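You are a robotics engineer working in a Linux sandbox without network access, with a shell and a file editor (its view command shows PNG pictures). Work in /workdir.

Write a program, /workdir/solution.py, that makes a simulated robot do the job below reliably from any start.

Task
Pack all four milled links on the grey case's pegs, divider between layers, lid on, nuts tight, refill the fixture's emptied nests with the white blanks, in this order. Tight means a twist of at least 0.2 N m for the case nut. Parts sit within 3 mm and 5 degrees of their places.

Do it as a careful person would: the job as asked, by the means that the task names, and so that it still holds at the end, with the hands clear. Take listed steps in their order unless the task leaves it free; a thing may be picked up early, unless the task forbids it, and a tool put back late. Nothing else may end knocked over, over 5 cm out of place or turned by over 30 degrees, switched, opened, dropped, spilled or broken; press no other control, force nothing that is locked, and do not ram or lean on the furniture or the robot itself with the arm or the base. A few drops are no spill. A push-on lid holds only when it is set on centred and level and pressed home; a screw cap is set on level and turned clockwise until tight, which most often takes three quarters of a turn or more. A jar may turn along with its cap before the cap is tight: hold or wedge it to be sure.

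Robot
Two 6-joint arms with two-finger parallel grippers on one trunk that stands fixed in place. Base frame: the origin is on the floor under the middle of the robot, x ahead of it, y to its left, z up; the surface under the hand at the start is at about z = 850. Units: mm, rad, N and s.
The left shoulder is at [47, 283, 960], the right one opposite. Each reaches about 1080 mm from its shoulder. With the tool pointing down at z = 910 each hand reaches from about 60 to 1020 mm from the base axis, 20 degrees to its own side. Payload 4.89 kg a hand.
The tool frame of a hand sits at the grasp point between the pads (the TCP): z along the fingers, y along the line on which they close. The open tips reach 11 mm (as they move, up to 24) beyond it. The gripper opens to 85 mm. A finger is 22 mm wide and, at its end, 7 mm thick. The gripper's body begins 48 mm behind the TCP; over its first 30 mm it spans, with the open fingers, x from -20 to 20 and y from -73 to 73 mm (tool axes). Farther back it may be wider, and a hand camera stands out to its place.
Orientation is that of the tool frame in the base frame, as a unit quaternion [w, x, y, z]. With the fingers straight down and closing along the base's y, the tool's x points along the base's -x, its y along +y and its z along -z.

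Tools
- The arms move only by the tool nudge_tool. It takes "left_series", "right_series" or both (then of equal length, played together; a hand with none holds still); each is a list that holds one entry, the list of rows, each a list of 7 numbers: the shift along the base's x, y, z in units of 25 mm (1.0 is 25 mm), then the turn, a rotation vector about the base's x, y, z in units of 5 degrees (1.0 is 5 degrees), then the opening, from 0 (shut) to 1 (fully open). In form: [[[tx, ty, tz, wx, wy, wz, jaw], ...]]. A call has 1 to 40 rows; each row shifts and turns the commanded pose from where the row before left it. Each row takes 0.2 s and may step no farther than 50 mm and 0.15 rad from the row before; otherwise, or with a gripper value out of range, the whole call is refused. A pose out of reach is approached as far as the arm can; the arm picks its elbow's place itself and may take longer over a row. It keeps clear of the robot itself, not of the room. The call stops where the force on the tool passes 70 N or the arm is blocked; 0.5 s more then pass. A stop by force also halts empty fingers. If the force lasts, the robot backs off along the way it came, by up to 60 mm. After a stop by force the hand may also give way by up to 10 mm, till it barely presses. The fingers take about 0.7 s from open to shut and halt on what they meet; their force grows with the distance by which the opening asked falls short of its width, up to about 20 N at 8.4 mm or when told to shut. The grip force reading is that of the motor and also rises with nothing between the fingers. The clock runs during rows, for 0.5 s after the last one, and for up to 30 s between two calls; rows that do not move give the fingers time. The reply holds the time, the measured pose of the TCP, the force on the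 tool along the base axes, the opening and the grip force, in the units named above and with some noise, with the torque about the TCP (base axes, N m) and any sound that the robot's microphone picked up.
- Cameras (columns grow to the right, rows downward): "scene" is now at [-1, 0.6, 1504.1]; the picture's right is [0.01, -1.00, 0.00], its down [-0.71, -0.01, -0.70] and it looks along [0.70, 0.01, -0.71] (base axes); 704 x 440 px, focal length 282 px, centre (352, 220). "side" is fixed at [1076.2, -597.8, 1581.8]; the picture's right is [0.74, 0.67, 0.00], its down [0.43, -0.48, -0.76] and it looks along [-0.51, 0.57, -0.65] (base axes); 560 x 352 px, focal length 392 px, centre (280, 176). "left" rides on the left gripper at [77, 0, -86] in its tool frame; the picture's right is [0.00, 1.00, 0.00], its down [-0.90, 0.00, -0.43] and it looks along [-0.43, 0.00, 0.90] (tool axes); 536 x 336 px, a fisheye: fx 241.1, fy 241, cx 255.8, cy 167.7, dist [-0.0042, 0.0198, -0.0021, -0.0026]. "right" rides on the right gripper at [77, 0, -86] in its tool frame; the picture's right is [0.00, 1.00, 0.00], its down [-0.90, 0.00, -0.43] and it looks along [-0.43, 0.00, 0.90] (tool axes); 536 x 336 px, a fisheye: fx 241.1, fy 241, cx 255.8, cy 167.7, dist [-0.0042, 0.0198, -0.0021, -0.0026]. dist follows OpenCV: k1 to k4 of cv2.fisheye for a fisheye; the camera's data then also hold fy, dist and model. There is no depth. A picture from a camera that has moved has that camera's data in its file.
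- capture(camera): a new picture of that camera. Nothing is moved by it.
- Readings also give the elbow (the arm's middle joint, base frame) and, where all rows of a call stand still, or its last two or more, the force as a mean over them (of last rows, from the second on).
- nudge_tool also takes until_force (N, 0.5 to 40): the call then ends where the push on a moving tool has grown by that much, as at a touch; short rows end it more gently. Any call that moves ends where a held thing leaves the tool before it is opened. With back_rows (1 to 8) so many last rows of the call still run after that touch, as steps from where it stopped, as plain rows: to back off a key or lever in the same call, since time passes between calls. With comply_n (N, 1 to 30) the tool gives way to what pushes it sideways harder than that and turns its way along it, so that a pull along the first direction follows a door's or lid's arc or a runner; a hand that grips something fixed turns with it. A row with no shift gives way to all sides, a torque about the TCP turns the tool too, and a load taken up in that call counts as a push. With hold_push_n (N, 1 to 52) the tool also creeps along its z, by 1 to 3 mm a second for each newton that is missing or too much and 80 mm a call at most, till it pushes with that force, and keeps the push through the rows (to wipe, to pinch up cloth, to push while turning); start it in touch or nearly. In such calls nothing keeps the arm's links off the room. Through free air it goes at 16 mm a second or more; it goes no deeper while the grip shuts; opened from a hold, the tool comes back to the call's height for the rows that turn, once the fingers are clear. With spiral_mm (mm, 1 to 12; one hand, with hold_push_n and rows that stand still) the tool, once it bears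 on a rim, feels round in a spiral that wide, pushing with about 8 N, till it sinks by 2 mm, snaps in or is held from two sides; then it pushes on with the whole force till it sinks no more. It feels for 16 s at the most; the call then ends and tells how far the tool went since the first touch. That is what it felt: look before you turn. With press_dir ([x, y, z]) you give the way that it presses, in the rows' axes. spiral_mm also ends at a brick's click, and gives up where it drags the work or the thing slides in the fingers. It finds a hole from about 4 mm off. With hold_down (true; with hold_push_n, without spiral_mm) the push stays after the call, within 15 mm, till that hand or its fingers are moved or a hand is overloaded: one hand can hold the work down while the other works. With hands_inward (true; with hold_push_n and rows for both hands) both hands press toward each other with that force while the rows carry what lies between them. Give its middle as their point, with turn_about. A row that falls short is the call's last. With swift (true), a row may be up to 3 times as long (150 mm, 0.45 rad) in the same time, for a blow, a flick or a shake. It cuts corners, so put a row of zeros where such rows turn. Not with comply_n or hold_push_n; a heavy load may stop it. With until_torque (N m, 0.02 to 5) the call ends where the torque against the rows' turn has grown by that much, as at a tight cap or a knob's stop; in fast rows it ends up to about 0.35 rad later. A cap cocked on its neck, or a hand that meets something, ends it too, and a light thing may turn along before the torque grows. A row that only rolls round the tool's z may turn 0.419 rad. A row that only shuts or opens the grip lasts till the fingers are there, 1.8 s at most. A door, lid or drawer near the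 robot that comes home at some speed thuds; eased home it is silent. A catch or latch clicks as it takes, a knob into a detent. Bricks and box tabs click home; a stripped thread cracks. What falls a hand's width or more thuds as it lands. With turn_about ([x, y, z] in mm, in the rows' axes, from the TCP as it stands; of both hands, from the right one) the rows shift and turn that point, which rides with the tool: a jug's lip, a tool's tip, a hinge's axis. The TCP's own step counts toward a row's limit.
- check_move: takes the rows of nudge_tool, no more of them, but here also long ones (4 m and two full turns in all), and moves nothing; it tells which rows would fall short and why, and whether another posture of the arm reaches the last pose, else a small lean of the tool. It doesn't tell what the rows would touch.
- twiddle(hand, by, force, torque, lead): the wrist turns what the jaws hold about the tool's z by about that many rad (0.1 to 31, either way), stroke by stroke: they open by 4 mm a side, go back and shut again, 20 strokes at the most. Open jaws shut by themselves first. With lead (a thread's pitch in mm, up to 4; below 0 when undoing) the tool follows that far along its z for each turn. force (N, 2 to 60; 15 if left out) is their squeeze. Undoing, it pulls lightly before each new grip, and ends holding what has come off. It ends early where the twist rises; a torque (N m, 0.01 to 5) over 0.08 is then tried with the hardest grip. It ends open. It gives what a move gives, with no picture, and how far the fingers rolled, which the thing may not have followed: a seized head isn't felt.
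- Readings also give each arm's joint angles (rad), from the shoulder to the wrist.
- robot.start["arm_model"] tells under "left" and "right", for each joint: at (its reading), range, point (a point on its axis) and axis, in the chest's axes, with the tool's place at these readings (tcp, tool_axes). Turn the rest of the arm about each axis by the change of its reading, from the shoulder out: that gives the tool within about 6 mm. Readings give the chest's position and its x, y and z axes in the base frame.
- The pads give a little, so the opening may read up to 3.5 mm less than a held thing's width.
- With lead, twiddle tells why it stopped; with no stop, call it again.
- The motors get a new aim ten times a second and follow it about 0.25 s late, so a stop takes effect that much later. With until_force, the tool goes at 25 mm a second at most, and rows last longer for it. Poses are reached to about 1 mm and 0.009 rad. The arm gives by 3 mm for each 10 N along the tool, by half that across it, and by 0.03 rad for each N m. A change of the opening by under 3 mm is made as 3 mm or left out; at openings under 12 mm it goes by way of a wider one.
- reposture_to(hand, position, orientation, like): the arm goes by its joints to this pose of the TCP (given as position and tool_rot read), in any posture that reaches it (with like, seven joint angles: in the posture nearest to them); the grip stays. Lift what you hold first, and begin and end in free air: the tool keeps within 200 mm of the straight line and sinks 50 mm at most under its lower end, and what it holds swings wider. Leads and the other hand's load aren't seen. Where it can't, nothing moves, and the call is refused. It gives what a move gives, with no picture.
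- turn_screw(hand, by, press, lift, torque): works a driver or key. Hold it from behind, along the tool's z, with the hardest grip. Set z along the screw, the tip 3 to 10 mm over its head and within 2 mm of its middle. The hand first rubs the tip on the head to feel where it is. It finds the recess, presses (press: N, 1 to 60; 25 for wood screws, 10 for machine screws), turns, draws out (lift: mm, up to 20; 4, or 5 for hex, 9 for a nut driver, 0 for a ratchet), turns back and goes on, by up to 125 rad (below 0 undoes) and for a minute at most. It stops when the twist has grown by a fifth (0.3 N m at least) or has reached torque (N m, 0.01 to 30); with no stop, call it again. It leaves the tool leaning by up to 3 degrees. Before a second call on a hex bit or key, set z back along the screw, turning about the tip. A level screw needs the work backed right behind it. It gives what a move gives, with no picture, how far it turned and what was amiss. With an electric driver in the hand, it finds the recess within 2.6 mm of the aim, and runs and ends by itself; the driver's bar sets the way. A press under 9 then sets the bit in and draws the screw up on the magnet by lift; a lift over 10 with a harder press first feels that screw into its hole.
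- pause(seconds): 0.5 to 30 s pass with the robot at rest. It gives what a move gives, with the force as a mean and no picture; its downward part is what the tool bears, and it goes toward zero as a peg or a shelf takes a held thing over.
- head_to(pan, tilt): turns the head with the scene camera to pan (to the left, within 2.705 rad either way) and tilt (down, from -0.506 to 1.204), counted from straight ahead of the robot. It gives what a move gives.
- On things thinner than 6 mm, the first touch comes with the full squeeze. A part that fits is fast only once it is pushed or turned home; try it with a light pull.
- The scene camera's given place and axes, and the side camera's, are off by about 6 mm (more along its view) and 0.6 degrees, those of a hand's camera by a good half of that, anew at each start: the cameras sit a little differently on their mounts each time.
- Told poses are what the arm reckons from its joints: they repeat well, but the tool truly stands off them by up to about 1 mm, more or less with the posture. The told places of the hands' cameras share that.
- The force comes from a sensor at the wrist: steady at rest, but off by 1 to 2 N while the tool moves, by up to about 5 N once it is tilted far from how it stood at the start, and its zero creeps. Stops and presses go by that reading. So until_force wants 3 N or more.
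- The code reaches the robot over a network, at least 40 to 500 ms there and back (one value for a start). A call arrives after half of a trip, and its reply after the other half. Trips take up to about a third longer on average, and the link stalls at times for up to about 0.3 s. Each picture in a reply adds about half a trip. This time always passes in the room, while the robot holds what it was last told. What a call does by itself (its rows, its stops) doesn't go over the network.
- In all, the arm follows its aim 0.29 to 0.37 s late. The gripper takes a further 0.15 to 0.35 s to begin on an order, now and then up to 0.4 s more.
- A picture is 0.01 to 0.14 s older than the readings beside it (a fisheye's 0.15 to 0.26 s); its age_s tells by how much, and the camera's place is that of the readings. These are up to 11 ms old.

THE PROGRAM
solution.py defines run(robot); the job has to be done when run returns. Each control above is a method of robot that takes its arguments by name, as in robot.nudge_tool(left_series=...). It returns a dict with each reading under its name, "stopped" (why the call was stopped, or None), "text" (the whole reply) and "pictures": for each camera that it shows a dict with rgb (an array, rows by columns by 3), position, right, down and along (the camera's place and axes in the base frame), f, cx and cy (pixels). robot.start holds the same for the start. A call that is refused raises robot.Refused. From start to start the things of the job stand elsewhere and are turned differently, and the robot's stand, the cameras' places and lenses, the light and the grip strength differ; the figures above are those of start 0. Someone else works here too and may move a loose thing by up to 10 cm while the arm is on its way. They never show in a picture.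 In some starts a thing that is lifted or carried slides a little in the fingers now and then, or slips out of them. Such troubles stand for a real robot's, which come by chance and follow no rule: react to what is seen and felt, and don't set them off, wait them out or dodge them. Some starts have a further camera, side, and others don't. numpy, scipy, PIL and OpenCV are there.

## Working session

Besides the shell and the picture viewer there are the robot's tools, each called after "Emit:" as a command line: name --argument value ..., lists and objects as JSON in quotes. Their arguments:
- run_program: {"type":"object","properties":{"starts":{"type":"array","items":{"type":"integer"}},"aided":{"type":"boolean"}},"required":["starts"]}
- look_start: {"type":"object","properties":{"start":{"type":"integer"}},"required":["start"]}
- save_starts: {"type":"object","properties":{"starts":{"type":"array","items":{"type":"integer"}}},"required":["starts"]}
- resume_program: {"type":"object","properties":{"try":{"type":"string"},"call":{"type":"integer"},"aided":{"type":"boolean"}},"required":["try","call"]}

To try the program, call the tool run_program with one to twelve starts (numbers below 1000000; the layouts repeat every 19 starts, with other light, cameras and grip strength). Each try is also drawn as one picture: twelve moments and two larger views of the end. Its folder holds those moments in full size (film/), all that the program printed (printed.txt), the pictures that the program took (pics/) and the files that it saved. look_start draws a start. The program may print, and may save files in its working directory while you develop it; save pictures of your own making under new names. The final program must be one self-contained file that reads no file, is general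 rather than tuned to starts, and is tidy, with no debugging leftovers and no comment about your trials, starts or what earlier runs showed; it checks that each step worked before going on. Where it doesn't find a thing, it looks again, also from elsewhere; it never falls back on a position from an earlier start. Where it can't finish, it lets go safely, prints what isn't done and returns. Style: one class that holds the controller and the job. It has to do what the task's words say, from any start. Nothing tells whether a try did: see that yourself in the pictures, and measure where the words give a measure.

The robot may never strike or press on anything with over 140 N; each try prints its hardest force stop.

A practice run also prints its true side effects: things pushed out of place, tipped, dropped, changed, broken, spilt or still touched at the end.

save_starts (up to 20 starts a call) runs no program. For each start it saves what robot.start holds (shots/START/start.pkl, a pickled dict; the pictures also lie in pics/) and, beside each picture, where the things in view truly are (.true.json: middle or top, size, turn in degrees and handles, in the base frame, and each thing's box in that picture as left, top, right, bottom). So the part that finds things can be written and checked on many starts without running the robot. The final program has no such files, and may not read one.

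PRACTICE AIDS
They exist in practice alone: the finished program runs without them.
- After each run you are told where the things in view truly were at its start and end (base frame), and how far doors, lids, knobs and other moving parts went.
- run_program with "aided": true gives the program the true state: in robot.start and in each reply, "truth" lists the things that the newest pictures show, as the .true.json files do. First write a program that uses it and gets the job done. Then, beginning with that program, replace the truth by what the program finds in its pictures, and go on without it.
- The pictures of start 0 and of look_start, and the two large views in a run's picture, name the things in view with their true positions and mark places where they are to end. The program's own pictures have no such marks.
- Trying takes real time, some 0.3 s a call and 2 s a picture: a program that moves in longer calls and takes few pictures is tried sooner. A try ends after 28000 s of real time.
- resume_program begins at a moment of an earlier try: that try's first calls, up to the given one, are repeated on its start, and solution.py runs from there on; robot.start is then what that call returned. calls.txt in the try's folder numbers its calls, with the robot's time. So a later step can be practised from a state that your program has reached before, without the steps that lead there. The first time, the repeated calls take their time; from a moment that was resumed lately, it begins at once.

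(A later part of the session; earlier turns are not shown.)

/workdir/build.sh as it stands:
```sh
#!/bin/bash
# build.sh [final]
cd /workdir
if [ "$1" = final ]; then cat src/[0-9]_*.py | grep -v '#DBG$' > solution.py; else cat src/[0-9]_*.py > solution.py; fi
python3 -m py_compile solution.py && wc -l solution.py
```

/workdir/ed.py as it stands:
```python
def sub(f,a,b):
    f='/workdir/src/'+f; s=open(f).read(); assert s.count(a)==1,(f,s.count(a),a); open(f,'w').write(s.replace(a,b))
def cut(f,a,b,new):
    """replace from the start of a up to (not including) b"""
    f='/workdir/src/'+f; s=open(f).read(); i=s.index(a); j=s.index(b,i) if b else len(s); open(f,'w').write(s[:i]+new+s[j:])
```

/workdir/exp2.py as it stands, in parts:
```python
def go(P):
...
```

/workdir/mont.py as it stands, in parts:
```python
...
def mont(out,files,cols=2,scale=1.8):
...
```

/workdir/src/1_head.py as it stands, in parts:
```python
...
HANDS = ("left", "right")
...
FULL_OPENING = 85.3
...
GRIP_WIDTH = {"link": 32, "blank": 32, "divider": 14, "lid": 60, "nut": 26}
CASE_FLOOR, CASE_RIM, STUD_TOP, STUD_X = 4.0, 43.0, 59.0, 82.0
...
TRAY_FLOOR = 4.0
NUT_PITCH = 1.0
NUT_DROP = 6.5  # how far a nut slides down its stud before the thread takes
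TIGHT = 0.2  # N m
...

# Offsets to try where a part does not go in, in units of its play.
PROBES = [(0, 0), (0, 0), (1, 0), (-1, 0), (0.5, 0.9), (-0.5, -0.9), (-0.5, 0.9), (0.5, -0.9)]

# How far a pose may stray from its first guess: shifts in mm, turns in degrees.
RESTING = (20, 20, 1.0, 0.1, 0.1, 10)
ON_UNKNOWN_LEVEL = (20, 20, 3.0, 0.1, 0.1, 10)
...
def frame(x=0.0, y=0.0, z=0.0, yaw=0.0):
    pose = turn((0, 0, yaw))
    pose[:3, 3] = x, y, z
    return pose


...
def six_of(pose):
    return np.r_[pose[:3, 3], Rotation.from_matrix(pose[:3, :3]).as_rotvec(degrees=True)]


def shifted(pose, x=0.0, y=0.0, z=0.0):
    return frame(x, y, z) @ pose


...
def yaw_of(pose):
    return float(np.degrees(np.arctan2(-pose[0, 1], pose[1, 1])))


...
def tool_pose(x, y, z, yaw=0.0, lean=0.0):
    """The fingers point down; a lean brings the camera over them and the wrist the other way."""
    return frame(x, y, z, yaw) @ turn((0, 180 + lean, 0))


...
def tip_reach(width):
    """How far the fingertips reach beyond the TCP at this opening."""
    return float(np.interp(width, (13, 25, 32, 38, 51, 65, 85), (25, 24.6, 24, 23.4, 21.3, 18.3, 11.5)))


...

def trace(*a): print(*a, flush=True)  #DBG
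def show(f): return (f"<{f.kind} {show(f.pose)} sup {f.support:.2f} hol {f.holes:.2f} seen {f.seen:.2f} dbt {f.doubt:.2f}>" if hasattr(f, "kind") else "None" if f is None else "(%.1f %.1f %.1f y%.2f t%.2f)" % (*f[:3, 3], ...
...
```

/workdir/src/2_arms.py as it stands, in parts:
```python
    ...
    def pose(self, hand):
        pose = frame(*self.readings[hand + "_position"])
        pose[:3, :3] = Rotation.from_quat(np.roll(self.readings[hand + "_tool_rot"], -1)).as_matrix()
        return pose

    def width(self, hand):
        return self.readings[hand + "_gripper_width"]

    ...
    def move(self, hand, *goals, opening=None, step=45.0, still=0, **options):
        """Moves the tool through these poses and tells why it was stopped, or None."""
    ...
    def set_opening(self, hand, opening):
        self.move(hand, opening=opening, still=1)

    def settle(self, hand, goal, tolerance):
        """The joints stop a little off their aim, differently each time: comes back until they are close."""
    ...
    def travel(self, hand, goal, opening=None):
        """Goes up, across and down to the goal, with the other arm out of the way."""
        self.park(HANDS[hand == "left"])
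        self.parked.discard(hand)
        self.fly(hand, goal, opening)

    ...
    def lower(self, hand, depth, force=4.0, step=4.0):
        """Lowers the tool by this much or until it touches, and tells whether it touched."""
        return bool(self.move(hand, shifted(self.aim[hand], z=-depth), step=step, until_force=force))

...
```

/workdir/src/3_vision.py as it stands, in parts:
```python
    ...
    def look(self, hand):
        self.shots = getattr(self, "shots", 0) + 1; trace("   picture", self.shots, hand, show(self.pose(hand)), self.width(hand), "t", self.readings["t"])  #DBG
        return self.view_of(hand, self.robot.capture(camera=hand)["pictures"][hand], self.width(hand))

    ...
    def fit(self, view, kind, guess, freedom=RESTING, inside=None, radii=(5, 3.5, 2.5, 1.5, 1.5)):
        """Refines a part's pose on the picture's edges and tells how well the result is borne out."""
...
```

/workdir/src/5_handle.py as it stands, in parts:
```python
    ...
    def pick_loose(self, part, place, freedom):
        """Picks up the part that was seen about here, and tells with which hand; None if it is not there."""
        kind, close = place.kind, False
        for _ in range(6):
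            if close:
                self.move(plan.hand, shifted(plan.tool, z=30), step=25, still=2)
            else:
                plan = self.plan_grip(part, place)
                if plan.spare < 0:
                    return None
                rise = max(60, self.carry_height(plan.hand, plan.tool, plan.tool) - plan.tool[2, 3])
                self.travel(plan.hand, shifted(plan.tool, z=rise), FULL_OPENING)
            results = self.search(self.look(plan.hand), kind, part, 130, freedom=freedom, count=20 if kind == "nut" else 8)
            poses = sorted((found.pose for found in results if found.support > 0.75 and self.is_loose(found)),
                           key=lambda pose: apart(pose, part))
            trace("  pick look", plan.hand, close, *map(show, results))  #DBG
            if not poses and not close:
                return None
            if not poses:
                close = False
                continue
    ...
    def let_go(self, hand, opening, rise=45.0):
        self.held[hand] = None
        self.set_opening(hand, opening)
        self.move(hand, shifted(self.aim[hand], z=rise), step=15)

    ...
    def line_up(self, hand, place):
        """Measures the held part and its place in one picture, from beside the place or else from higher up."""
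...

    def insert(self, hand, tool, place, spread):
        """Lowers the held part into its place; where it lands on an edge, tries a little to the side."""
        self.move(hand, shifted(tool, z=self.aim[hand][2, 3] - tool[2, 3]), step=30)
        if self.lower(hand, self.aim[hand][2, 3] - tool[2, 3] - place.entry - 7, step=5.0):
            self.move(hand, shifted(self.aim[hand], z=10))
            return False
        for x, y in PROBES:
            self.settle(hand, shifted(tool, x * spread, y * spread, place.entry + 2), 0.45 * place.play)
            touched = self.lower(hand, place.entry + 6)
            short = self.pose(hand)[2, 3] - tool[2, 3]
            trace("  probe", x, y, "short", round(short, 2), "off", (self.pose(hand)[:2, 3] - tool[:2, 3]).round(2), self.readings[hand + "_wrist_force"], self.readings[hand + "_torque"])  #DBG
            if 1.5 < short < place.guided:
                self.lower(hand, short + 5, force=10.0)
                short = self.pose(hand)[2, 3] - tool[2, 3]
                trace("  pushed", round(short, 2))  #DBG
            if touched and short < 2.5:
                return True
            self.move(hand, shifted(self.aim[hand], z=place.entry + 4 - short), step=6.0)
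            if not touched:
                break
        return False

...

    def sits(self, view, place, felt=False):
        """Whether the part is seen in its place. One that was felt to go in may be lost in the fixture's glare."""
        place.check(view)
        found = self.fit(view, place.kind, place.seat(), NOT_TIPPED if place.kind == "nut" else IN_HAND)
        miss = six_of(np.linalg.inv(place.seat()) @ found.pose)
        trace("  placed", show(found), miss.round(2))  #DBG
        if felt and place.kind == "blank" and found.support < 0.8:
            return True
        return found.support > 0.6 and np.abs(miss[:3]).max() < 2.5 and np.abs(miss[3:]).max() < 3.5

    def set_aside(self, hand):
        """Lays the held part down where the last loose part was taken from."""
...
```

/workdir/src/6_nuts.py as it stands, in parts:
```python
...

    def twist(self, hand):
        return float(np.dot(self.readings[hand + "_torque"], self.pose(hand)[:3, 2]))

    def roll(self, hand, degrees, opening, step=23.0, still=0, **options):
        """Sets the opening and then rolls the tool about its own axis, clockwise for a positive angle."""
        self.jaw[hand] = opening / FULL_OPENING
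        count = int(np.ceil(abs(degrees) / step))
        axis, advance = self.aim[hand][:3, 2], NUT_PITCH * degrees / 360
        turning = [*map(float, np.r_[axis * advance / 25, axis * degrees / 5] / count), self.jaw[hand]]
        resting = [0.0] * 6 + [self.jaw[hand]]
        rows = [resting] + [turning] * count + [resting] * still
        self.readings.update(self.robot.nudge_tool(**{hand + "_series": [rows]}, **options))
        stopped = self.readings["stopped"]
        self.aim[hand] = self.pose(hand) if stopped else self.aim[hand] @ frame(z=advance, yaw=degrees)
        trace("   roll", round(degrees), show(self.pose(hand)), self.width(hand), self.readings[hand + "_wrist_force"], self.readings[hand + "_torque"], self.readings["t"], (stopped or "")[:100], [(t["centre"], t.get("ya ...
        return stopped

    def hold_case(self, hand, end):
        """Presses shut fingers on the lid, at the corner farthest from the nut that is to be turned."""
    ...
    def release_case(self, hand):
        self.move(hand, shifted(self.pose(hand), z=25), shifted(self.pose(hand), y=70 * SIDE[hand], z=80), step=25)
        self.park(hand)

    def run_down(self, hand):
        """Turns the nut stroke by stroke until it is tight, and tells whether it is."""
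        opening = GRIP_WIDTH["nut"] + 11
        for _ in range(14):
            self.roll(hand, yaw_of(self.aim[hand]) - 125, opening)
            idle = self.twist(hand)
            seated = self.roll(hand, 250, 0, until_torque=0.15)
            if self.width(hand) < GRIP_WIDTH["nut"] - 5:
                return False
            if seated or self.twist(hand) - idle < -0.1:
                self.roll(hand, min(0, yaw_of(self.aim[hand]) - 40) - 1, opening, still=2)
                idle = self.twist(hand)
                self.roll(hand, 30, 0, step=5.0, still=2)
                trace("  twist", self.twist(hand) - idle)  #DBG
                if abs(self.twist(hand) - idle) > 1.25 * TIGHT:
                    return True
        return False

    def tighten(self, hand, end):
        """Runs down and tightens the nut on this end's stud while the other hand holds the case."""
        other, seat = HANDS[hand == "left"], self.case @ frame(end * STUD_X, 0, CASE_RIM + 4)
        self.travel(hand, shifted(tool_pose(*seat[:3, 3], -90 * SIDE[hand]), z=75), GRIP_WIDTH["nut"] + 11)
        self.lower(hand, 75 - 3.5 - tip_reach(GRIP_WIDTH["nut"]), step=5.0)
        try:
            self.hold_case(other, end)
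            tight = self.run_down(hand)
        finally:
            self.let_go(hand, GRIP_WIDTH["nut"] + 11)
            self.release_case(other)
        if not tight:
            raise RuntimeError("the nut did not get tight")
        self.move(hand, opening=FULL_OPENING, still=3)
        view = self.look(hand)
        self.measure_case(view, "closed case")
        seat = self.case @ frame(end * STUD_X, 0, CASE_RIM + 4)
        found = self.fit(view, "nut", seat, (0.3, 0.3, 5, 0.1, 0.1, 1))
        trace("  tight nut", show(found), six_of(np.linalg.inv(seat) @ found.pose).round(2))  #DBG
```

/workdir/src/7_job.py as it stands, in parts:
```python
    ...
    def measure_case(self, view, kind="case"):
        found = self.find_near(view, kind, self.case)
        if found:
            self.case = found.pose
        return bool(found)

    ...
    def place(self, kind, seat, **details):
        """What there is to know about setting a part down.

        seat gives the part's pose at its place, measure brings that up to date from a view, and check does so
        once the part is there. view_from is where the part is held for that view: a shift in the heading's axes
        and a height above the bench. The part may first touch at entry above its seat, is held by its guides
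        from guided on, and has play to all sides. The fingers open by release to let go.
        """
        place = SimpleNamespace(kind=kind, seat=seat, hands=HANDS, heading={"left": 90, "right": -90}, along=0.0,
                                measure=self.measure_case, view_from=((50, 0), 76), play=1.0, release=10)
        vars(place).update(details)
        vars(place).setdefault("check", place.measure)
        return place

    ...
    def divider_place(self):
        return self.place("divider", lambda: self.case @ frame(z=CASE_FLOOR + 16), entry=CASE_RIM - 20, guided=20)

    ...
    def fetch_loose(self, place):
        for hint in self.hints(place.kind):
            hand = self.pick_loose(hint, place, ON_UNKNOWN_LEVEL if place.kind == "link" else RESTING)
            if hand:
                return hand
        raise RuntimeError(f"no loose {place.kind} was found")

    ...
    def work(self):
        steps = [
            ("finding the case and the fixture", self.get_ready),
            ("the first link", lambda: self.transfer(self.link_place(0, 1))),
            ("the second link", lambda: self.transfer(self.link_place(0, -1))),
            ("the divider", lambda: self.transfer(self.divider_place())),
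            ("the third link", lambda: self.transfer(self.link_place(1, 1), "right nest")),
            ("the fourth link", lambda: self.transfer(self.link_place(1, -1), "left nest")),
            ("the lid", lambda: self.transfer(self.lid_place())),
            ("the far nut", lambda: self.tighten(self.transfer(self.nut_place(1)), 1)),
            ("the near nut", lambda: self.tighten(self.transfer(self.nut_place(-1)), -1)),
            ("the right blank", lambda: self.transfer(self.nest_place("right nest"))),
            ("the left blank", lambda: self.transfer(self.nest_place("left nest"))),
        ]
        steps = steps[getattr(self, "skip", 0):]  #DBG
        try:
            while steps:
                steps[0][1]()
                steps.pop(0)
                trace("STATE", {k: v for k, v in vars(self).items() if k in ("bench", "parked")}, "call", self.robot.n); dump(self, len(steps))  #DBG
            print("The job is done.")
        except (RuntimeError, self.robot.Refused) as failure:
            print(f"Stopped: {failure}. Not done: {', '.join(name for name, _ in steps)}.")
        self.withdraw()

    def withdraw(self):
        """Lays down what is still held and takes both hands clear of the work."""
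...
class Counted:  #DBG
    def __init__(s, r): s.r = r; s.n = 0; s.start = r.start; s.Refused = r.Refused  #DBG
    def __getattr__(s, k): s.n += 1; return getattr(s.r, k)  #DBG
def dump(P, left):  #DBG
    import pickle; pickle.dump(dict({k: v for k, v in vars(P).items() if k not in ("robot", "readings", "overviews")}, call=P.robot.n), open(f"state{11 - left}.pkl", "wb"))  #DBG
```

Emit:
resume_program --try "010_start13" --call 276 --aided true

```text
start 13: the program ran to its end; ended at 674 s after 30 calls; force stops 0; side effects: link lid is still touched; picture: runs/011_start13/film.png
truly, at the start (base frame, mm): milled link middle [806.0, -49.0, 935.0], turned 0.0 degrees; milled link middle [806.0, 307.0, 935.0], turned 0.0 degrees; milled link middle [638.0, -500.0, 862.0], turned -2.0 degrees; milled link middle [706.0, -500.0, 862.0], turned 3.0 degrees; case divider middle [501.0, -24.0, 860.0], turned 84.0 degrees; case lid middle [479.0, -355.0, 861.0], turned 126.0 degrees; case nut middle [493.0, -190.0, 858.0], turned -23.0 degrees; case nut middle [517.0, -140.0, 858.0], turned -18.0 degrees; white blank middle [492.0, 98.0, 858.0], turned 106.0 degrees; white blank middle [493.0, 221.0, 858.0], turned 99.0 degrees; aluminium blank middle [638.0, -330.0, 862.0], turned 2.0 degrees; link case middle [655.0, -175.0, 879.0], turned 0.0 degrees; aluminium blank middle [706.0, -327.0, 862.0], turned -3.0 degrees; four-nest fixture middle [816.0, 135.0, 922.0], turned 0.0 degrees; tray for blanks middle [745.0, -330.0, 861.0], turned 0.0 degrees; aluminium blank middle [774.0, -330.0, 862.0], turned 1.0 degrees
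truly, at the end (base frame, mm): case lid middle [654.0, -177.0, 904.0], turned -1.0 degrees; case nut middle [519.0, -189.0, 858.0], turned -50.0 degrees; case nut middle [736.0, -178.0, 905.0], turned 121.0 degrees; white blank middle [492.0, 98.0, 858.0], turned 106.0 degrees; white blank middle [493.0, 221.0, 858.0], turned 99.0 degrees; link case middle [654.0, -176.0, 879.0], turned -1.0 degrees; aluminium blank middle [706.0, -327.0, 862.0], turned -3.0 degrees; tray for blanks middle [745.0, -330.0, 861.0], turned 0.0 degrees; aluminium blank middle [774.0, -330.0, 862.0], turned 1.0 degrees; aluminium blank middle [638.0, -330.0, 862.0], turned 2.0 degrees; aluminium blank middle [865.0, -49.0, 935.0], turned 0.0 degrees; near left ball plunger middle [808.0, 5.0, 935.0], slid to -0.0 (shut 0.0, open 2.0); tray for milled parts middle [745.0, -500.0, 861.0], turned 0.0 degrees; four-nest fixture middle [816.0, 135.0, 922.0], turned 0.0 degrees; chip brush middle [720.0, -615.0, 858.0], turned 0.0 degrees; sliding jaw middle [965.0, 107.0, 914.0], slid to 0.1 (shut -1.0, open 12.0)
truly, parts that move: near left ball plunger slides from 0 (shut) to 2 (open) mm: -0 at the start, -0 to -0 on the way, -0 at the end; sliding jaw slides from -1 (shut) to 12 (open) mm: 0.1 at the start, 0.1 to 0.1 on the way, 0.1 at the end
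0 (528.5 -164.8 922.5 y40.39 t0.34) 36.8 [0.0, 0.2, 0.2] [-0.05, -0.02, -0.02] 633.0  [([654.0, -177.0, 904.0], -1.0), ([519.0, -189.0, 858.0], -50.0), ([736.0, -178.0, 905.0], 121.0), ([654.0, -176.0, 879.0], -1.0)]
   roll 30 (528.4 -164.5 922.4 y10.55 t0.47) 0.0 [-0.3, 0.5, 0.1] [-0.1, -0.06, -0.01] 636.7  [([654.0, -177.0, 904.0], -1.0), ([519.0, -189.0, 858.0], -50.0), ([736.0, -178.0, 905.0], 121.0), ([654.0, -176.0, 879.0], -1.0)]
limit 0.4 1
   roll -30 (528.4 -164.3 922.8 y40.24 t0.57) 36.8 [0.2, 0.1, 0.1] [-0.02, 0.02, -0.01] 639.1  [([654.0, -177.0, 904.0], -1.0), ([519.0, -189.0, 858.0], -50.0), ([736.0, -178.0, 905.0], 121.0), ([654.0, -176.0, 879.0], -1.0)]
   roll 30 (528.2 -164.6 922.3 y10.33 t0.92) 0.0 [0.0, 0.5, 0.2] [-0.09, 0.0, -0.01] 646.8  [([654.0, -177.0, 904.0], -1.0), ([519.0, -189.0, 858.0], -50.0), ([736.0, -178.0, 905.0], 121.0), ([654.0, -176.0, 879.0], -1.0)]
limit 0.5 1
   roll -30 (528.8 -164.5 922.9 y40.39 t0.58) 36.8 [0.4, 0.2, 0.2] [-0.05, 0.04, -0.02] 649.2  [([654.0, -177.0, 904.0], -1.0), ([519.0, -189.0, 858.0], -50.0), ([736.0, -178.0, 905.0], 121.0), ([654.0, -176.0, 879.0], -1.0)]
   roll 30 (529.0 -164.9 922.4 y10.44 t1.04) 0.0 [0.3, 0.0, 0.2] [-0.02, 0.03, -0.01] 656.7  [([654.0, -177.0, 904.0], -1.0), ([519.0, -189.0, 858.0], -50.0), ([736.0, -178.0, 905.0], 121.0), ([654.0, -176.0, 879.0], -1.0)]
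limit 0.7 1
   roll -30 (528.4 -164.4 922.9 y40.24 t0.73) 36.8 [0.2, 0.3, 0.2] [-0.08, 0.02, -0.02] 659.0  [([654.0, -177.0, 904.0], -1.0), ([519.0, -189.0, 858.0], -50.0), ([736.0, -178.0, 905.0], 121.0), ([654.0, -176.0, 879.0], -1.0)]
   roll 30 (528.2 -164.4 922.1 y10.44 t0.92) 0.0 [0.0, 0.0, 0.5] [-0.02, 0.0, -0.01] 666.6  [([654.0, -177.0, 904.0], -1.0), ([519.0, -189.0, 858.0], -50.0), ([736.0, -178.0, 905.0], 121.0), ([654.0, -176.0, 879.0], -1.0)]
   roll -30 (529.2 -164.3 922.8 y40.39 t0.57) 36.8 [0.3, 0.2, 0.1] [-0.05, 0.03, -0.03] 669.1  [([654.0, -177.0, 904.0], -1.0), ([519.0, -189.0, 858.0], -50.0), ([736.0, -178.0, 905.0], 121.0), ([654.0, -176.0, 879.0], -1.0)]
the jaws are shut, and hold nothing .0001, 1.0]]
head pan, tilt: [-0.131, 0.787]
fingers rolled: 0.0
strokes: 0
stopped: the jaws are shut, and hold nothing [([519.0, -189.0, 858.0], -50.0), ([736.0, -178.0, 905.0], 121.0)]
the jaws are shut, and hold nothing .0001, 1.0]]
head pan, tilt: [-0.131, 0.787]
fingers rolled: 0.0
strokes: 0
stopped: the jaws are shut, and hold nothing [([519.0, -189.0, 858.0], -50.0), ([736.0, -178.0, 905.0], 121.0)]
```

```bash
cd /workdir && python3 - <<'EOF'
from ed import *
sub('1_head.py','def trace(*a): print(*a, flush=True)  #DBG','def trace(*a): print(*a, file=open("log.txt", "a"), flush=True)  #DBG')
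cut('1_head.py','# Offsets to try','# How far a pose','''# Offsets to try where a part does not go in, in units of its play.
RING = [(0, 0), (1, 0), (-1, 0), (0.5, 0.9), (-0.5, -0.9), (-0.5, 0.9), (0.5, -0.9)]
PROBES = [(0, 0)] + RING + [(1.8 * x, 1.8 * y) for x, y in RING]

''')
sub('1_head.py','RESTING = (20,','ON_BENCH = (20, 20, 0.15, 0.1, 0.1, 10)\nRESTING = (20,')
sub('7_job.py','ON_UNKNOWN_LEVEL if place.kind == "link" else RESTING','ON_UNKNOWN_LEVEL if place.kind == "link" else ON_BENCH')
sub('5_handle.py','''                if plan.spare < 0:
                    return None
''','''                if plan.spare < 0:
                    return None
                if freedom == ON_BENCH:
                    part = shifted(part, z=self.bench[plan.hand] - part[2, 3])
''')
cut('5_handle.py','    def insert(','    def sits(','''    def insert(self, hand, tool, place, probes):
        """Lowers the held part into its place; where it lands on an edge, tries a little to the side."""
        self.move(hand, shifted(tool, z=self.aim[hand][2, 3] - tool[2, 3]), step=30)
        if self.lower(hand, self.aim[hand][2, 3] - tool[2, 3] - place.entry - 7, step=5.0):
            self.move(hand, shifted(self.aim[hand], z=10))
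            return False
        for x, y in probes:
            self.settle(hand, shifted(tool, x * place.play, y * place.play, place.entry + 2), 0.45 * place.play)
            touched = self.lower(hand, place.entry + 7)
            short = self.pose(hand)[2, 3] - tool[2, 3]
            trace("  probe", x, y, "short", round(short, 2), "off", (self.pose(hand)[:2, 3] - tool[:2, 3]).round(2), self.readings[hand + "_wrist_force"], self.readings[hand + "_torque"])  #DBG
            if 1.5 < short < place.guided:
                self.lower(hand, short + 5, force=10.0)
                short = self.pose(hand)[2, 3] - tool[2, 3]
                trace("  pushed", round(short, 2))  #DBG
            if touched and short < min(3.5, 0.6 * place.guided):
                return True
            self.move(hand, shifted(self.aim[hand], z=place.entry + 4 - short), step=6.0)
            if not touched:
                break
        return False

    def put(self, hand, place):
        """Sets the held part into its place and makes sure that it sits there."""
        rounds = (PROBES[first:first + place.tries] for first in range(0, len(PROBES), place.tries))
        if not any(self.insert(hand, self.line_up(hand, place), place, probes) for probes in rounds):
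            self.set_aside(hand)
            raise RuntimeError(f"the {place.kind} did not go into its place")
        self.let_go(hand, GRIP_WIDTH[place.kind] + place.release, place.view_from[1] + self.bench[hand] - place.seat()[2, 3])
        self.move(hand, opening=FULL_OPENING, still=3)
        if not self.sits(self.look(hand), place, felt=True):
            self.lost_at = place.seat()
            raise RuntimeError(f"the {place.kind} does not sit in its place")

''')
sub('7_job.py','play=1.0, release=10)','play=1.0, tries=4, release=10)')
sub('7_job.py','entry=CASE_RIM - 20, guided=20)','entry=CASE_RIM - 20, guided=8, tries=1)')
sub('7_job.py','''from guided on, and has play to all sides. The fingers open by release to let go.''','''from guided on, and has play to all sides. After so many tries the grip is measured anew, as a touch may
        shift it. The fingers open by release to let go.''')
cut('6_nuts.py','    def twist(','    def roll(','')
cut('6_nuts.py','    def run_down(',None,'''    def run_down(self, hand):
        """Turns the nut in long strokes until it meets the lid, and tells whether it did."""
        for _ in range(12):
            self.roll(hand, yaw_of(self.aim[hand]) - 125, NUT_OPENING)
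            seated = self.roll(hand, 250, 0, until_torque=0.15)
            if seated or self.width(hand) < GRIP_WIDTH["nut"] - 5:
                return bool(seated)
        return False

    def pull_tight(self, hand, torque):
        """Turns the nut slowly, and tells whether the twist rose to this torque."""
        for _ in range(3):
            self.roll(hand, yaw_of(self.aim[hand]) - 40.5, NUT_OPENING)
            self.set_opening(hand, 0)
            if self.roll(hand, 48, 0, step=1.25, until_torque=torque):
                return True
        return False

    def tighten(self, hand, end):
        """Runs down and tightens the nut on this end's stud while the other hand holds the case."""
        other, seat = HANDS[hand == "left"], self.case @ frame(end * STUD_X, 0, CASE_RIM + 4)
        self.travel(hand, shifted(tool_pose(*seat[:3, 3], yaw_of(self.aim[hand])), z=75), NUT_OPENING)
        self.lower(hand, 75 - 3.5 - tip_reach(GRIP_WIDTH["nut"]), step=5.0)
        try:
            self.hold_case(other, end)
            tight = self.run_down(hand) and self.pull_tight(hand, 0.2)
            for torque in (0.25, 0.3, 0.35, 0.4, 0.5):  #DBG
                trace("  try torque", torque)  #DBG
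                if not self.pull_tight(hand, torque): break  #DBG
        finally:
            self.let_go(hand, NUT_OPENING)
            self.release_case(other)
        if not tight:
            raise RuntimeError("the nut did not get tight")
        self.move(hand, opening=FULL_OPENING, still=3)
        view = self.look(hand)
        self.measure_case(view, "closed case")
        seat = self.case @ frame(end * STUD_X, 0, CASE_RIM + 4)
        found = self.fit(view, "nut", seat, (0.3, 0.3, 5, 0.1, 0.1, 1))
        trace("  tight nut", show(found), six_of(np.linalg.inv(seat) @ found.pose).round(2))  #DBG
''')
sub('1_head.py','NUT_PITCH = 1.0\n','NUT_PITCH, NUT_OPENING = 1.0, 37.0\n')
cut('6_nuts.py','        trace("   roll"','        return stopped','''        trace("   roll", round(degrees), round(yaw_of(self.pose(hand)), 1), self.width(hand), self.readings[hand + "_grasp_force"], self.readings[hand + "_torque"][2], (stopped or "")[:18], [(t["centre"][2], t.get("yaw")) for t in self.readings.get("truth", []) if t["name"] == "case nut" and np.hypot(*(t["centre"] - self.pose(hand)[:3, 3])[:2]) < 20])  #DBG
''')
sub('7_job.py','''    def __getattr__(s, k): s.n += 1; return getattr(s.r, k)  #DBG
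''','''    def __getattr__(s, k):  #DBG
        def call(**a):  #DBG
            s.n += 1; r = getattr(s.r, k)(**a)  #DBG
            for line in r.get("text", "").splitlines():  #DBG
                if "sound" in line or "heard" in line or "microphone" in line: trace("   SOUND call", s.n, line[:200])  #DBG
            return r  #DBG
        return call  #DBG
''')
sub('7_job.py','''            print("The job is done.")
''','''            print("The job is done.")
            trace("DONE", self.readings["t"])  #DBG
''')
sub('7_job.py','''        self.withdraw()
''','''            trace("!!!!! STOPPED", failure)  #DBG
        self.withdraw()
''')
EOF
cat > lg.sh <<'EOF'
#!/bin/bash
# lg.sh run [pattern] [width]
sed 's/stopped in row.*as was asked.*/TOUCH/' /workdir/runs/$1/log.txt | grep -v "^STATE" | grep -E "${2:-.}" | cut -c1-${3:-200}
EOF
cat > pm.py <<'EOF'
import sys,glob,mont
run=f'/workdir/runs/{sys.argv[1]}'
fs=sorted(f for f in glob.glob(run+'/pics/*.png') if not f.split('/')[-1].startswith('000'))
mont.mont('/workdir/v/a.png',[fs[int(i)-1] for i in sys.argv[4:]],int(sys.argv[2]),float(sys.argv[3]))
EOF
./build.sh; ls runs/010_start13/pics | head -3; ls runs/010_start13/pics | wc -l
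```

```text
1145 solution.py
209_right.json
209_right.png
211_right.json
22
```

Emit:
run_program --starts '[1,3,6,8,15,21]' --aided true

```text
start 1: the program ran to its end; ended at 892 s after 398 calls; force stops 0; side effects: none; picture: runs/012_start1/film.png
truly, at the start (base frame, mm): milled link middle [856.0, 51.0, 935.0], turned 0.0 degrees; milled link middle [856.0, 407.0, 935.0], turned 0.0 degrees; milled link middle [688.0, -400.0, 862.0], turned -2.0 degrees; milled link middle [756.0, -400.0, 862.0], turned 3.0 degrees; case divider middle [545.0, 80.0, 860.0], turned 94.0 degrees; case lid middle [560.0, -295.0, 861.0], turned 89.0 degrees; case nut middle [554.0, -113.0, 858.0], turned -37.0 degrees; case nut middle [519.0, -40.0, 858.0], turned 146.0 degrees; white blank middle [555.0, 188.0, 858.0], turned 95.0 degrees; white blank middle [574.0, 301.0, 858.0], turned 63.0 degrees; four-nest fixture middle [866.0, 235.0, 922.0], turned 0.0 degrees; spindle guard middle [756.0, 598.0, 1343.0], turned to 0.0 degrees (shut 0.0, open 100.0); aluminium blank middle [915.0, 407.0, 935.0], turned 0.0 degrees; link case middle [705.0, -75.0, 879.0], turned 0.0 degrees; aluminium blank middle [688.0, -230.0, 862.0], turned 2.0 degrees
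truly, at the end (base frame, mm): milled link middle [735.0, -74.0, 881.0], turned 0.0 degrees; milled link middle [677.0, -73.0, 881.0], turned 179.0 degrees; milled link middle [678.0, -75.0, 862.0], turned -1.0 degrees; milled link middle [736.0, -75.0, 862.0], turned 0.0 degrees; case divider middle [706.0, -74.0, 880.0], turned 180.0 degrees; case lid middle [707.0, -74.0, 904.0], turned 0.0 degrees; case nut middle [625.0, -74.0, 905.0], turned -144.0 degrees; case nut middle [789.0, -75.0, 905.0], turned -140.0 degrees; white blank middle [856.0, 51.0, 935.0], turned 180.0 degrees; white blank middle [855.0, 407.0, 935.0], turned 0.0 degrees
truly, parts that move: spindle guard turns from 0 (shut) to 100 (open) degrees: 0 at the start, 0 to 0 on the way, 0 at the end; vise screw turns from 0 (shut) to 1080 (open) degrees: 0 at the start, 0 to 0 on the way, 0 at the end; sliding jaw slides from -1 (shut) to 12 (open) mm: 0.1 at the start, 0.1 to 0.1 on the way, 0.1 at the end; near left ball plunger slides from 0 (shut) to 2 (open) mm: -0 at the start, -0 to 0.3 on the way, 0.1 at the end
The job is done.

start 3: the program ran to its end; ended at 1442 s after 913 calls; force stops 0; side effects: none; picture: runs/012_start3/film.png
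truly, at the start (base frame, mm): milled link middle [906.0, 1.0, 935.0], turned 0.0 degrees; milled link middle [906.0, 357.0, 935.0], turned 0.0 degrees; milled link middle [738.0, -450.0, 862.0], turned -2.0 degrees; milled link middle [806.0, -450.0, 862.0], turned 3.0 degrees; case divider middle [598.0, 36.0, 860.0], turned 101.0 degrees; case lid middle [593.0, -322.0, 861.0], turned 78.0 degrees; case nut middle [545.0, -111.0, 858.0], turned 10.0 degrees; case nut middle [592.0, -122.0, 858.0], turned -14.0 degrees; white blank middle [566.0, 149.0, 858.0], turned 88.0 degrees; white blank middle [584.0, 236.0, 858.0], turned 86.0 degrees; aluminium blank middle [738.0, -280.0, 862.0], turned 2.0 degrees; link case middle [755.0, -125.0, 879.0], turned 0.0 degrees; aluminium blank middle [806.0, -277.0, 862.0], turned -3.0 degrees; spindle guard middle [806.0, 548.0, 1343.0], turned to 0.0 degrees (shut 0.0, open 100.0); tray for blanks middle [845.0, -280.0, 861.0], turned 0.0 degrees
truly, at the end (base frame, mm): milled link middle [788.0, -126.0, 881.0], turned -1.0 degrees; milled link middle [731.0, -124.0, 881.0], turned 179.0 degrees; milled link middle [788.0, -127.0, 862.0], turned -1.0 degrees; milled link middle [730.0, -126.0, 862.0], turned -1.0 degrees; case divider middle [759.0, -125.0, 880.0], turned -1.0 degrees; case lid middle [759.0, -126.0, 904.0], turned 0.0 degrees; case nut middle [841.0, -127.0, 905.0], turned 93.0 degrees; case nut middle [677.0, -125.0, 905.0], turned -114.0 degrees; white blank middle [906.0, 1.0, 935.0], turned -180.0 degrees; white blank middle [906.0, 357.0, 935.0], turned 0.0 degrees
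truly, parts that move: spindle guard turns from 0 (shut) to 100 (open) degrees: 0 at the start, 0 to 0 on the way, 0 at the end; sliding jaw slides from -1 (shut) to 12 (open) mm: 0.1 at the start, 0.1 to 0.1 on the way, 0.1 at the end; near left ball plunger slides from 0 (shut) to 2 (open) mm: -0 at the start, -0 to 0.3 on the way, 0.1 at the end
Setback: the link slipped out of the fingers.
Setback: the blank did not go into its place.
Setback: the blank does not sit in its place.
Setback: the blank did not go into its place.
Setback: the blank did not go into its place.
The job is done.

start 6: the program ran to its end; ended at 439 s after 275 calls; force stops 0; side effects: none; picture: runs/012_start6/film.png
truly, at the start (base frame, mm): milled link middle [906.0, 151.0, 935.0], turned 0.0 degrees; milled link middle [906.0, 507.0, 935.0], turned 0.0 degrees; milled link middle [738.0, -300.0, 862.0], turned -2.0 degrees; milled link middle [806.0, -300.0, 862.0], turned 3.0 degrees; case divider middle [622.0, 182.0, 860.0], turned 90.0 degrees; case lid middle [613.0, -175.0, 861.0], turned 91.0 degrees; case nut middle [586.0, -34.0, 858.0], turned -4.0 degrees; case nut middle [608.0, 27.0, 858.0], turned -46.0 degrees; white blank middle [606.0, 302.0, 858.0], turned 106.0 degrees; white blank middle [598.0, 378.0, 858.0], turned 92.0 degrees; spindle guard middle [806.0, 698.0, 1343.0], turned to 0.0 degrees (shut 0.0, open 100.0); aluminium blank middle [738.0, -130.0, 862.0], turned 2.0 degrees; four-nest fixture middle [916.0, 335.0, 922.0], turned 0.0 degrees; link case middle [755.0, 25.0, 879.0], turned 0.0 degrees; aluminium blank middle [965.0, 507.0, 935.0], turned 0.0 degrees
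truly, at the end (base frame, mm): milled link middle [784.0, 28.0, 881.0], turned -1.0 degrees; milled link middle [726.0, 29.0, 881.0], turned 179.0 degrees; milled link middle [784.0, 27.0, 862.0], turned 0.0 degrees; milled link middle [727.0, 28.0, 862.0], turned 0.0 degrees; case divider middle [755.0, 28.0, 880.0], turned 180.0 degrees; case lid middle [756.0, 28.0, 904.0], turned 0.0 degrees; case nut middle [586.0, -33.0, 858.0], turned -9.0 degrees; case nut middle [608.0, 27.0, 858.0], turned -46.0 degrees; white blank middle [606.0, 302.0, 858.0], turned 106.0 degrees; white blank middle [598.0, 378.0, 858.0], turned 92.0 degrees
truly, parts that move: spindle guard turns from 0 (shut) to 100 (open) degrees: 0 at the start, 0 to 0 on the way, 0 at the end; vise screw turns from 0 (shut) to 1080 (open) degrees: 0 at the start, 0 to 0 on the way, 0 at the end; sliding jaw slides from -1 (shut) to 12 (open) mm: 0.1 at the start, 0.1 to 0.1 on the way, 0.1 at the end; near left ball plunger slides from 0 (shut) to 2 (open) mm: -0 at the start, -0 to -0 on the way, -0 at the end
Setback: the lid slipped out of the fingers.
Setback: the left arm did not reach its goal.
Setback: the left arm did not reach its goal.
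Setback: the left arm did not reach its goal.
Setback: the left arm did not reach its goal.
Setback: the left arm did not reach its goal.
Setback: the left arm did not reach its goal.
Stopped: the nut could not be brought to its place. Not done: the far nut, the near nut, the right blank, the left blank.

start 8: the program ran to its end; ended at 957 s after 405 calls; force stops 0; side effects: none; picture: runs/012_start8/film.png
truly, at the start (base frame, mm): milled link middle [856.0, 1.0, 935.0], turned 0.0 degrees; milled link middle [856.0, 357.0, 935.0], turned 0.0 degrees; milled link middle [688.0, -450.0, 862.0], turned -2.0 degrees; milled link middle [756.0, -450.0, 862.0], turned 3.0 degrees; case divider middle [532.0, 20.0, 860.0], turned 93.0 degrees; case lid middle [534.0, -307.0, 861.0], turned 88.0 degrees; case nut middle [493.0, -145.0, 858.0], turned 17.0 degrees; case nut middle [574.0, -95.0, 858.0], turned -7.0 degrees; white blank middle [573.0, 138.0, 858.0], turned 81.0 degrees; white blank middle [510.0, 217.0, 858.0], turned 65.0 degrees
truly, at the end (base frame, mm): milled link middle [738.0, -126.0, 881.0], turned -2.0 degrees; milled link middle [680.0, -123.0, 881.0], turned 178.0 degrees; milled link middle [679.0, -124.0, 862.0], turned -2.0 degrees; milled link middle [737.0, -125.0, 862.0], turned -1.0 degrees; case divider middle [709.0, -125.0, 880.0], turned -2.0 degrees; case lid middle [709.0, -125.0, 904.0], turned -2.0 degrees; case nut middle [791.0, -127.0, 905.0], turned 86.0 degrees; case nut middle [627.0, -122.0, 905.0], turned -116.0 degrees; white blank middle [856.0, 357.0, 935.0], turned 0.0 degrees; white blank middle [856.0, 1.0, 935.0], turned 180.0 degrees; aluminium blank middle [688.0, -280.0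, 862.0], turned 2.0 degrees
truly, parts that move: sliding jaw slides from -1 (shut) to 12 (open) mm: 0.1 at the start, 0.1 to 0.1 on the way, 0.1 at the end; near left ball plunger slides from 0 (shut) to 2 (open) mm: -0 at the start, -0 to 0.2 on the way, 0.1 at the end; spindle guard turns from 0 (shut) to 100 (open) degrees: 0 at the start, 0 to 0 on the way, 0 at the end
Setback: the link slipped out of the fingers.
The job is done.

start 15: the program ran to its end; ended at 835 s after 391 calls; force stops 0; side effects: none; picture: runs/012_start15/film.png
truly, at the start (base frame, mm): milled link middle [856.0, -49.0, 935.0], turned 0.0 degrees; milled link middle [856.0, 307.0, 935.0], turned 0.0 degrees; milled link middle [688.0, -500.0, 862.0], turned -2.0 degrees; milled link middle [756.0, -500.0, 862.0], turned 3.0 degrees; case divider middle [553.0, -12.0, 860.0], turned 92.0 degrees; case lid middle [437.0, -263.0, 861.0], turned 94.0 degrees; case nut middle [550.0, -198.0, 858.0], turned -6.0 degrees; case nut middle [512.0, -130.0, 858.0], turned -3.0 degrees; white blank middle [560.0, 101.0, 858.0], turned 82.0 degrees; white blank middle [554.0, 214.0, 858.0], turned 161.0 degrees
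truly, at the end (base frame, mm): milled link middle [733.0, -174.0, 881.0], turned 0.0 degrees; milled link middle [675.0, -175.0, 881.0], turned -179.0 degrees; milled link middle [734.0, -175.0, 862.0], turned 0.0 degrees; milled link middle [676.0, -175.0, 862.0], turned 1.0 degrees; case divider middle [704.0, -174.0, 880.0], turned 1.0 degrees; case lid middle [705.0, -175.0, 904.0], turned 1.0 degrees; case nut middle [787.0, -174.0, 905.0], turned 67.0 degrees; case nut middle [623.0, -176.0, 905.0], turned -102.0 degrees; white blank middle [855.0, 307.0, 935.0], turned 0.0 degrees; white blank middle [855.0, -49.0, 935.0], turned 180.0 degrees; aluminium blank middle [688.0, -330.0, 862.0], turned 2.0 degrees
truly, parts that move: sliding jaw slides from -1 (shut) to 12 (open) mm: 0.1 at the start, 0.1 to 0.1 on the way, 0.1 at the end; spindle guard turns from 0 (shut) to 100 (open) degrees: 0 at the start, 0 to 0 on the way, 0 at the end; near left ball plunger slides from 0 (shut) to 2 (open) mm: -0 at the start, -0 to 0.2 on the way, 0.1 at the end
The job is done.

start 21: the program ran to its end; ended at 734 s after 384 calls; force stops 0; side effects: none; picture: runs/012_start21/film.png
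truly, at the start (base frame, mm): milled link middle [806.0, 101.0, 935.0], turned 0.0 degrees; milled link middle [806.0, 457.0, 935.0], turned 0.0 degrees; milled link middle [638.0, -350.0, 862.0], turned -2.0 degrees; milled link middle [706.0, -350.0, 862.0], turned 3.0 degrees; case divider middle [484.0, 129.0, 860.0], turned 105.0 degrees; case lid middle [506.0, -249.0, 861.0], turned 85.0 degrees; case nut middle [519.0, -84.0, 858.0], turned -20.0 degrees; case nut middle [492.0, 2.0, 858.0], turned 28.0 degrees; white blank middle [493.0, 259.0, 858.0], turned 103.0 degrees; white blank middle [467.0, 324.0, 858.0], turned 96.0 degrees; aluminium blank middle [638.0, -180.0, 862.0], turned 2.0 degrees; link case middle [655.0, -25.0, 879.0], turned 0.0 degrees; spindle guard middle [706.0, 648.0, 1343.0], turned to 0.0 degrees (shut 0.0, open 100.0); aluminium blank middle [706.0, -177.0, 862.0], turned -3.0 degrees
truly, at the end (base frame, mm): milled link middle [684.0, -24.0, 881.0], turned 0.0 degrees; milled link middle [626.0, -24.0, 881.0], turned 180.0 degrees; milled link middle [627.0, -25.0, 862.0], turned 0.0 degrees; milled link middle [685.0, -25.0, 862.0], turned 0.0 degrees; case divider middle [655.0, -24.0, 880.0], turned 180.0 degrees; case lid middle [655.0, -25.0, 904.0], turned 0.0 degrees; case nut middle [737.0, -25.0, 905.0], turned 52.0 degrees; case nut middle [573.0, -25.0, 905.0], turned -84.0 degrees; white blank middle [806.0, 457.0, 935.0], turned 0.0 degrees; white blank middle [806.0, 101.0, 935.0], turned 180.0 degrees
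truly, parts that move: spindle guard turns from 0 (shut) to 100 (open) degrees: 0 at the start, 0 to 0 on the way, 0 at the end; vise screw turns from 0 (shut) to 1080 (open) degrees: 0 at the start, 0 to 0 on the way, 0 at the end; sliding jaw slides from -1 (shut) to 12 (open) mm: 0.1 at the start, 0.1 to 0.1 on the way, 0.1 at the end; near left ball plunger slides from 0 (shut) to 2 (open) mm: -0 at the start, -0 to 0.3 on the way, 0.1 at the end
The job is done.
```

```bash
cd /workdir; cat > tq.py <<'EOF'
import re,sys,glob
for d in sorted(glob.glob(f'/workdir/runs/{sys.argv[1]}_*')):
    out=''; last=None
    for l in open(d+'/log.txt'):
        if 'holding' in l: out+='\n   '
        m=re.match(r'\s+roll (-?\d+) (\S+) (\S+) (\S+) (\S+) (.*)\[(.*)\]',l)
        if m:
            deg=int(m[1]); nut=re.findall(r'-?[\d.]+',m[7]); ny=nut[1][:-2] if nut else '?'
            if deg==250: out+='.' if not m[6].strip() else f'SEAT(g{m[4]} n{ny}) '
            if deg==48: out+=f"[{'T' if m[6].strip() else '-'} y{float(m[2]):.0f} {m[5]} n{ny}]"
        if 'try torque' in l: out+=' @'+l.split()[-1]
        if 'tight nut' in l: out+=' '+l[l.index('sup'):].strip()[:70]
        if 'SOUND' in l: out+='\n'+l.strip()
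    print(d[-10:],out)
EOF
python3 tq.py 012
```

```text
012_start1 
   ........SEAT(g32.8 n-129) [T y37 -0.03 n-128] @0.25[T y34 -0.17 n-131] @0.3[T y29 -0.14 n-134] @0.35[T y26 -0.08 n-136] @0.4[T y22 -0.03 n-139] @0.5[- y-7 0.33 n-139][- y-7 0.31 n-140][- y-7 0.27 n-140] sup 0.94 hol 1.00 seen 1.00 dbt 0.25> [-0.4  -0.34 -1.87  0.01 -0.02 -
   ........SEAT(g32.3 n-117) [T y26 -0.04 n-132] @0.25[T y29 -0.12 n-135] @0.3[T y25 -0.11 n-138] @0.35[T y21 -0.04 n-140] @0.4[T y18 -0.01 n-143] @0.5[- y-7 0.17 n-143][- y-7 0.15 n-144][- y-7 0.15 n-144] sup 0.88 hol 0.75 seen 1.00 dbt 0.25> [-0.19 -0.4  -1.27  0.01 -0.01 -
12_start15 
   ........SEAT(g22.8 n91) [T y23 -0.01 n74] @0.25[T y22 -0.07 n70] @0.3[T y19 -0.03 n68] @0.35[- y-7 0.13 n68][- y-7 0.13 n67][- y-7 0.14 n67] sup 0.96 hol 1.00 seen 1.00 dbt 0.24> [-0.18  0.48 -2.23 -0.02 -0.01 -
   ........SEAT(g22.8 n-98) [T y35 -0.14 n-99] @0.25[T y33 -0.09 n-100] @0.3[- y-7 0.17 n-102][T y30 -0.04 n-102] @0.35[- y-7 0.18 n-102][- y-7 0.19 n-102][- y-7 0.18 n-102] sup 0.98 hol 1.00 seen 1.00 dbt 0.24> [ 0.1   0.19 -1.75 -0.    0.01  
12_start21 
   ........SEAT(g43.9 n67) [T y40 -0.18 n66] @0.25[T y38 -0.16 n64] @0.3[T y36 -0.08 n60] @0.35[T y39 -0.09 n57] @0.4[T y39 -0.19 n56] @0.5[T y34 -0.13 n52] sup 0.62 hol 0.75 seen 1.00 dbt 0.23> [ 0.    0.25 -0.25 -0.01  0.01  
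   ........SEAT(g43.4 n-53) [T y27 -0.08 n-67] @0.25[T y36 -0.18 n-70] @0.3[T y32 -0.24 n-72] @0.35[T y30 -0.18 n-74] @0.4[T y26 -0.16 n-77] @0.5[- y-7 0.19 n-83][T y18 0.04 n-84] sup 0.92 hol 0.81 seen 1.00 dbt 0.24> [ 0.16  0.   -0.92 -0.    0.01  
012_start3 
   ........SEAT(g22.5 n122) [T y17 -0.04 n98] @0.25[T y20 -0.09 n97] @0.3[T y15 -0.02 n94] @0.35[- y-8 -0.01 n93][- y-8 0.01 n93][- y-8 -0.03 n93] sup 0.94 hol 0.94 seen 1.00 dbt 0.24> [-0.1  -0.11 -0.84 -0.    0.   -
   ........SEAT(g22.6 n-88) [T y20 -0.05 n-109] @0.25[T y20 -0.06 n-113] @0.3[T y18 -0.02 n-113] @0.35[- y-7 0.09 n-113][- y-7 0.06 n-114][- y-7 0.07 n-114] sup 1.00 hol 1.00 seen 1.00 dbt 0.24> [ 0.17  0.5  -1.79 -0.02  0.01  
012_start6 
012_start8 
   ........SEAT(g32.1 n115) [T y27 -0.18 n101] @0.25[T y24 -0.13 n99] @0.3[T y21 -0.23 n97] @0.35[T y18 -0.1 n95] @0.4[T y13 -0.15 n91] @0.5[- y-7 0.16 n88][- y-7 0.16 n87][- y-7 0.2 n87] sup 0.92 hol 0.88 seen 1.00 dbt 0.23> [-0.1   0.21 -2.05 -0.   -0.   -
   ........SEAT(g31.7 n-86) [T y22 -0.16 n-104] @0.25[T y29 -0.1 n-105] @0.3[T y24 -0.17 n-109] @0.35[T y22 -0.16 n-111] @0.4[T y18 -0.12 n-114] @0.5[- y-7 0.09 n-115][- y-7 0.04 n-116][- y-8 0.07 n-116] sup 0.94 hol 0.88 seen 1.00 dbt 0.23> [-0.15 -0.25 -1.43  0.01 -0.01 -
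```

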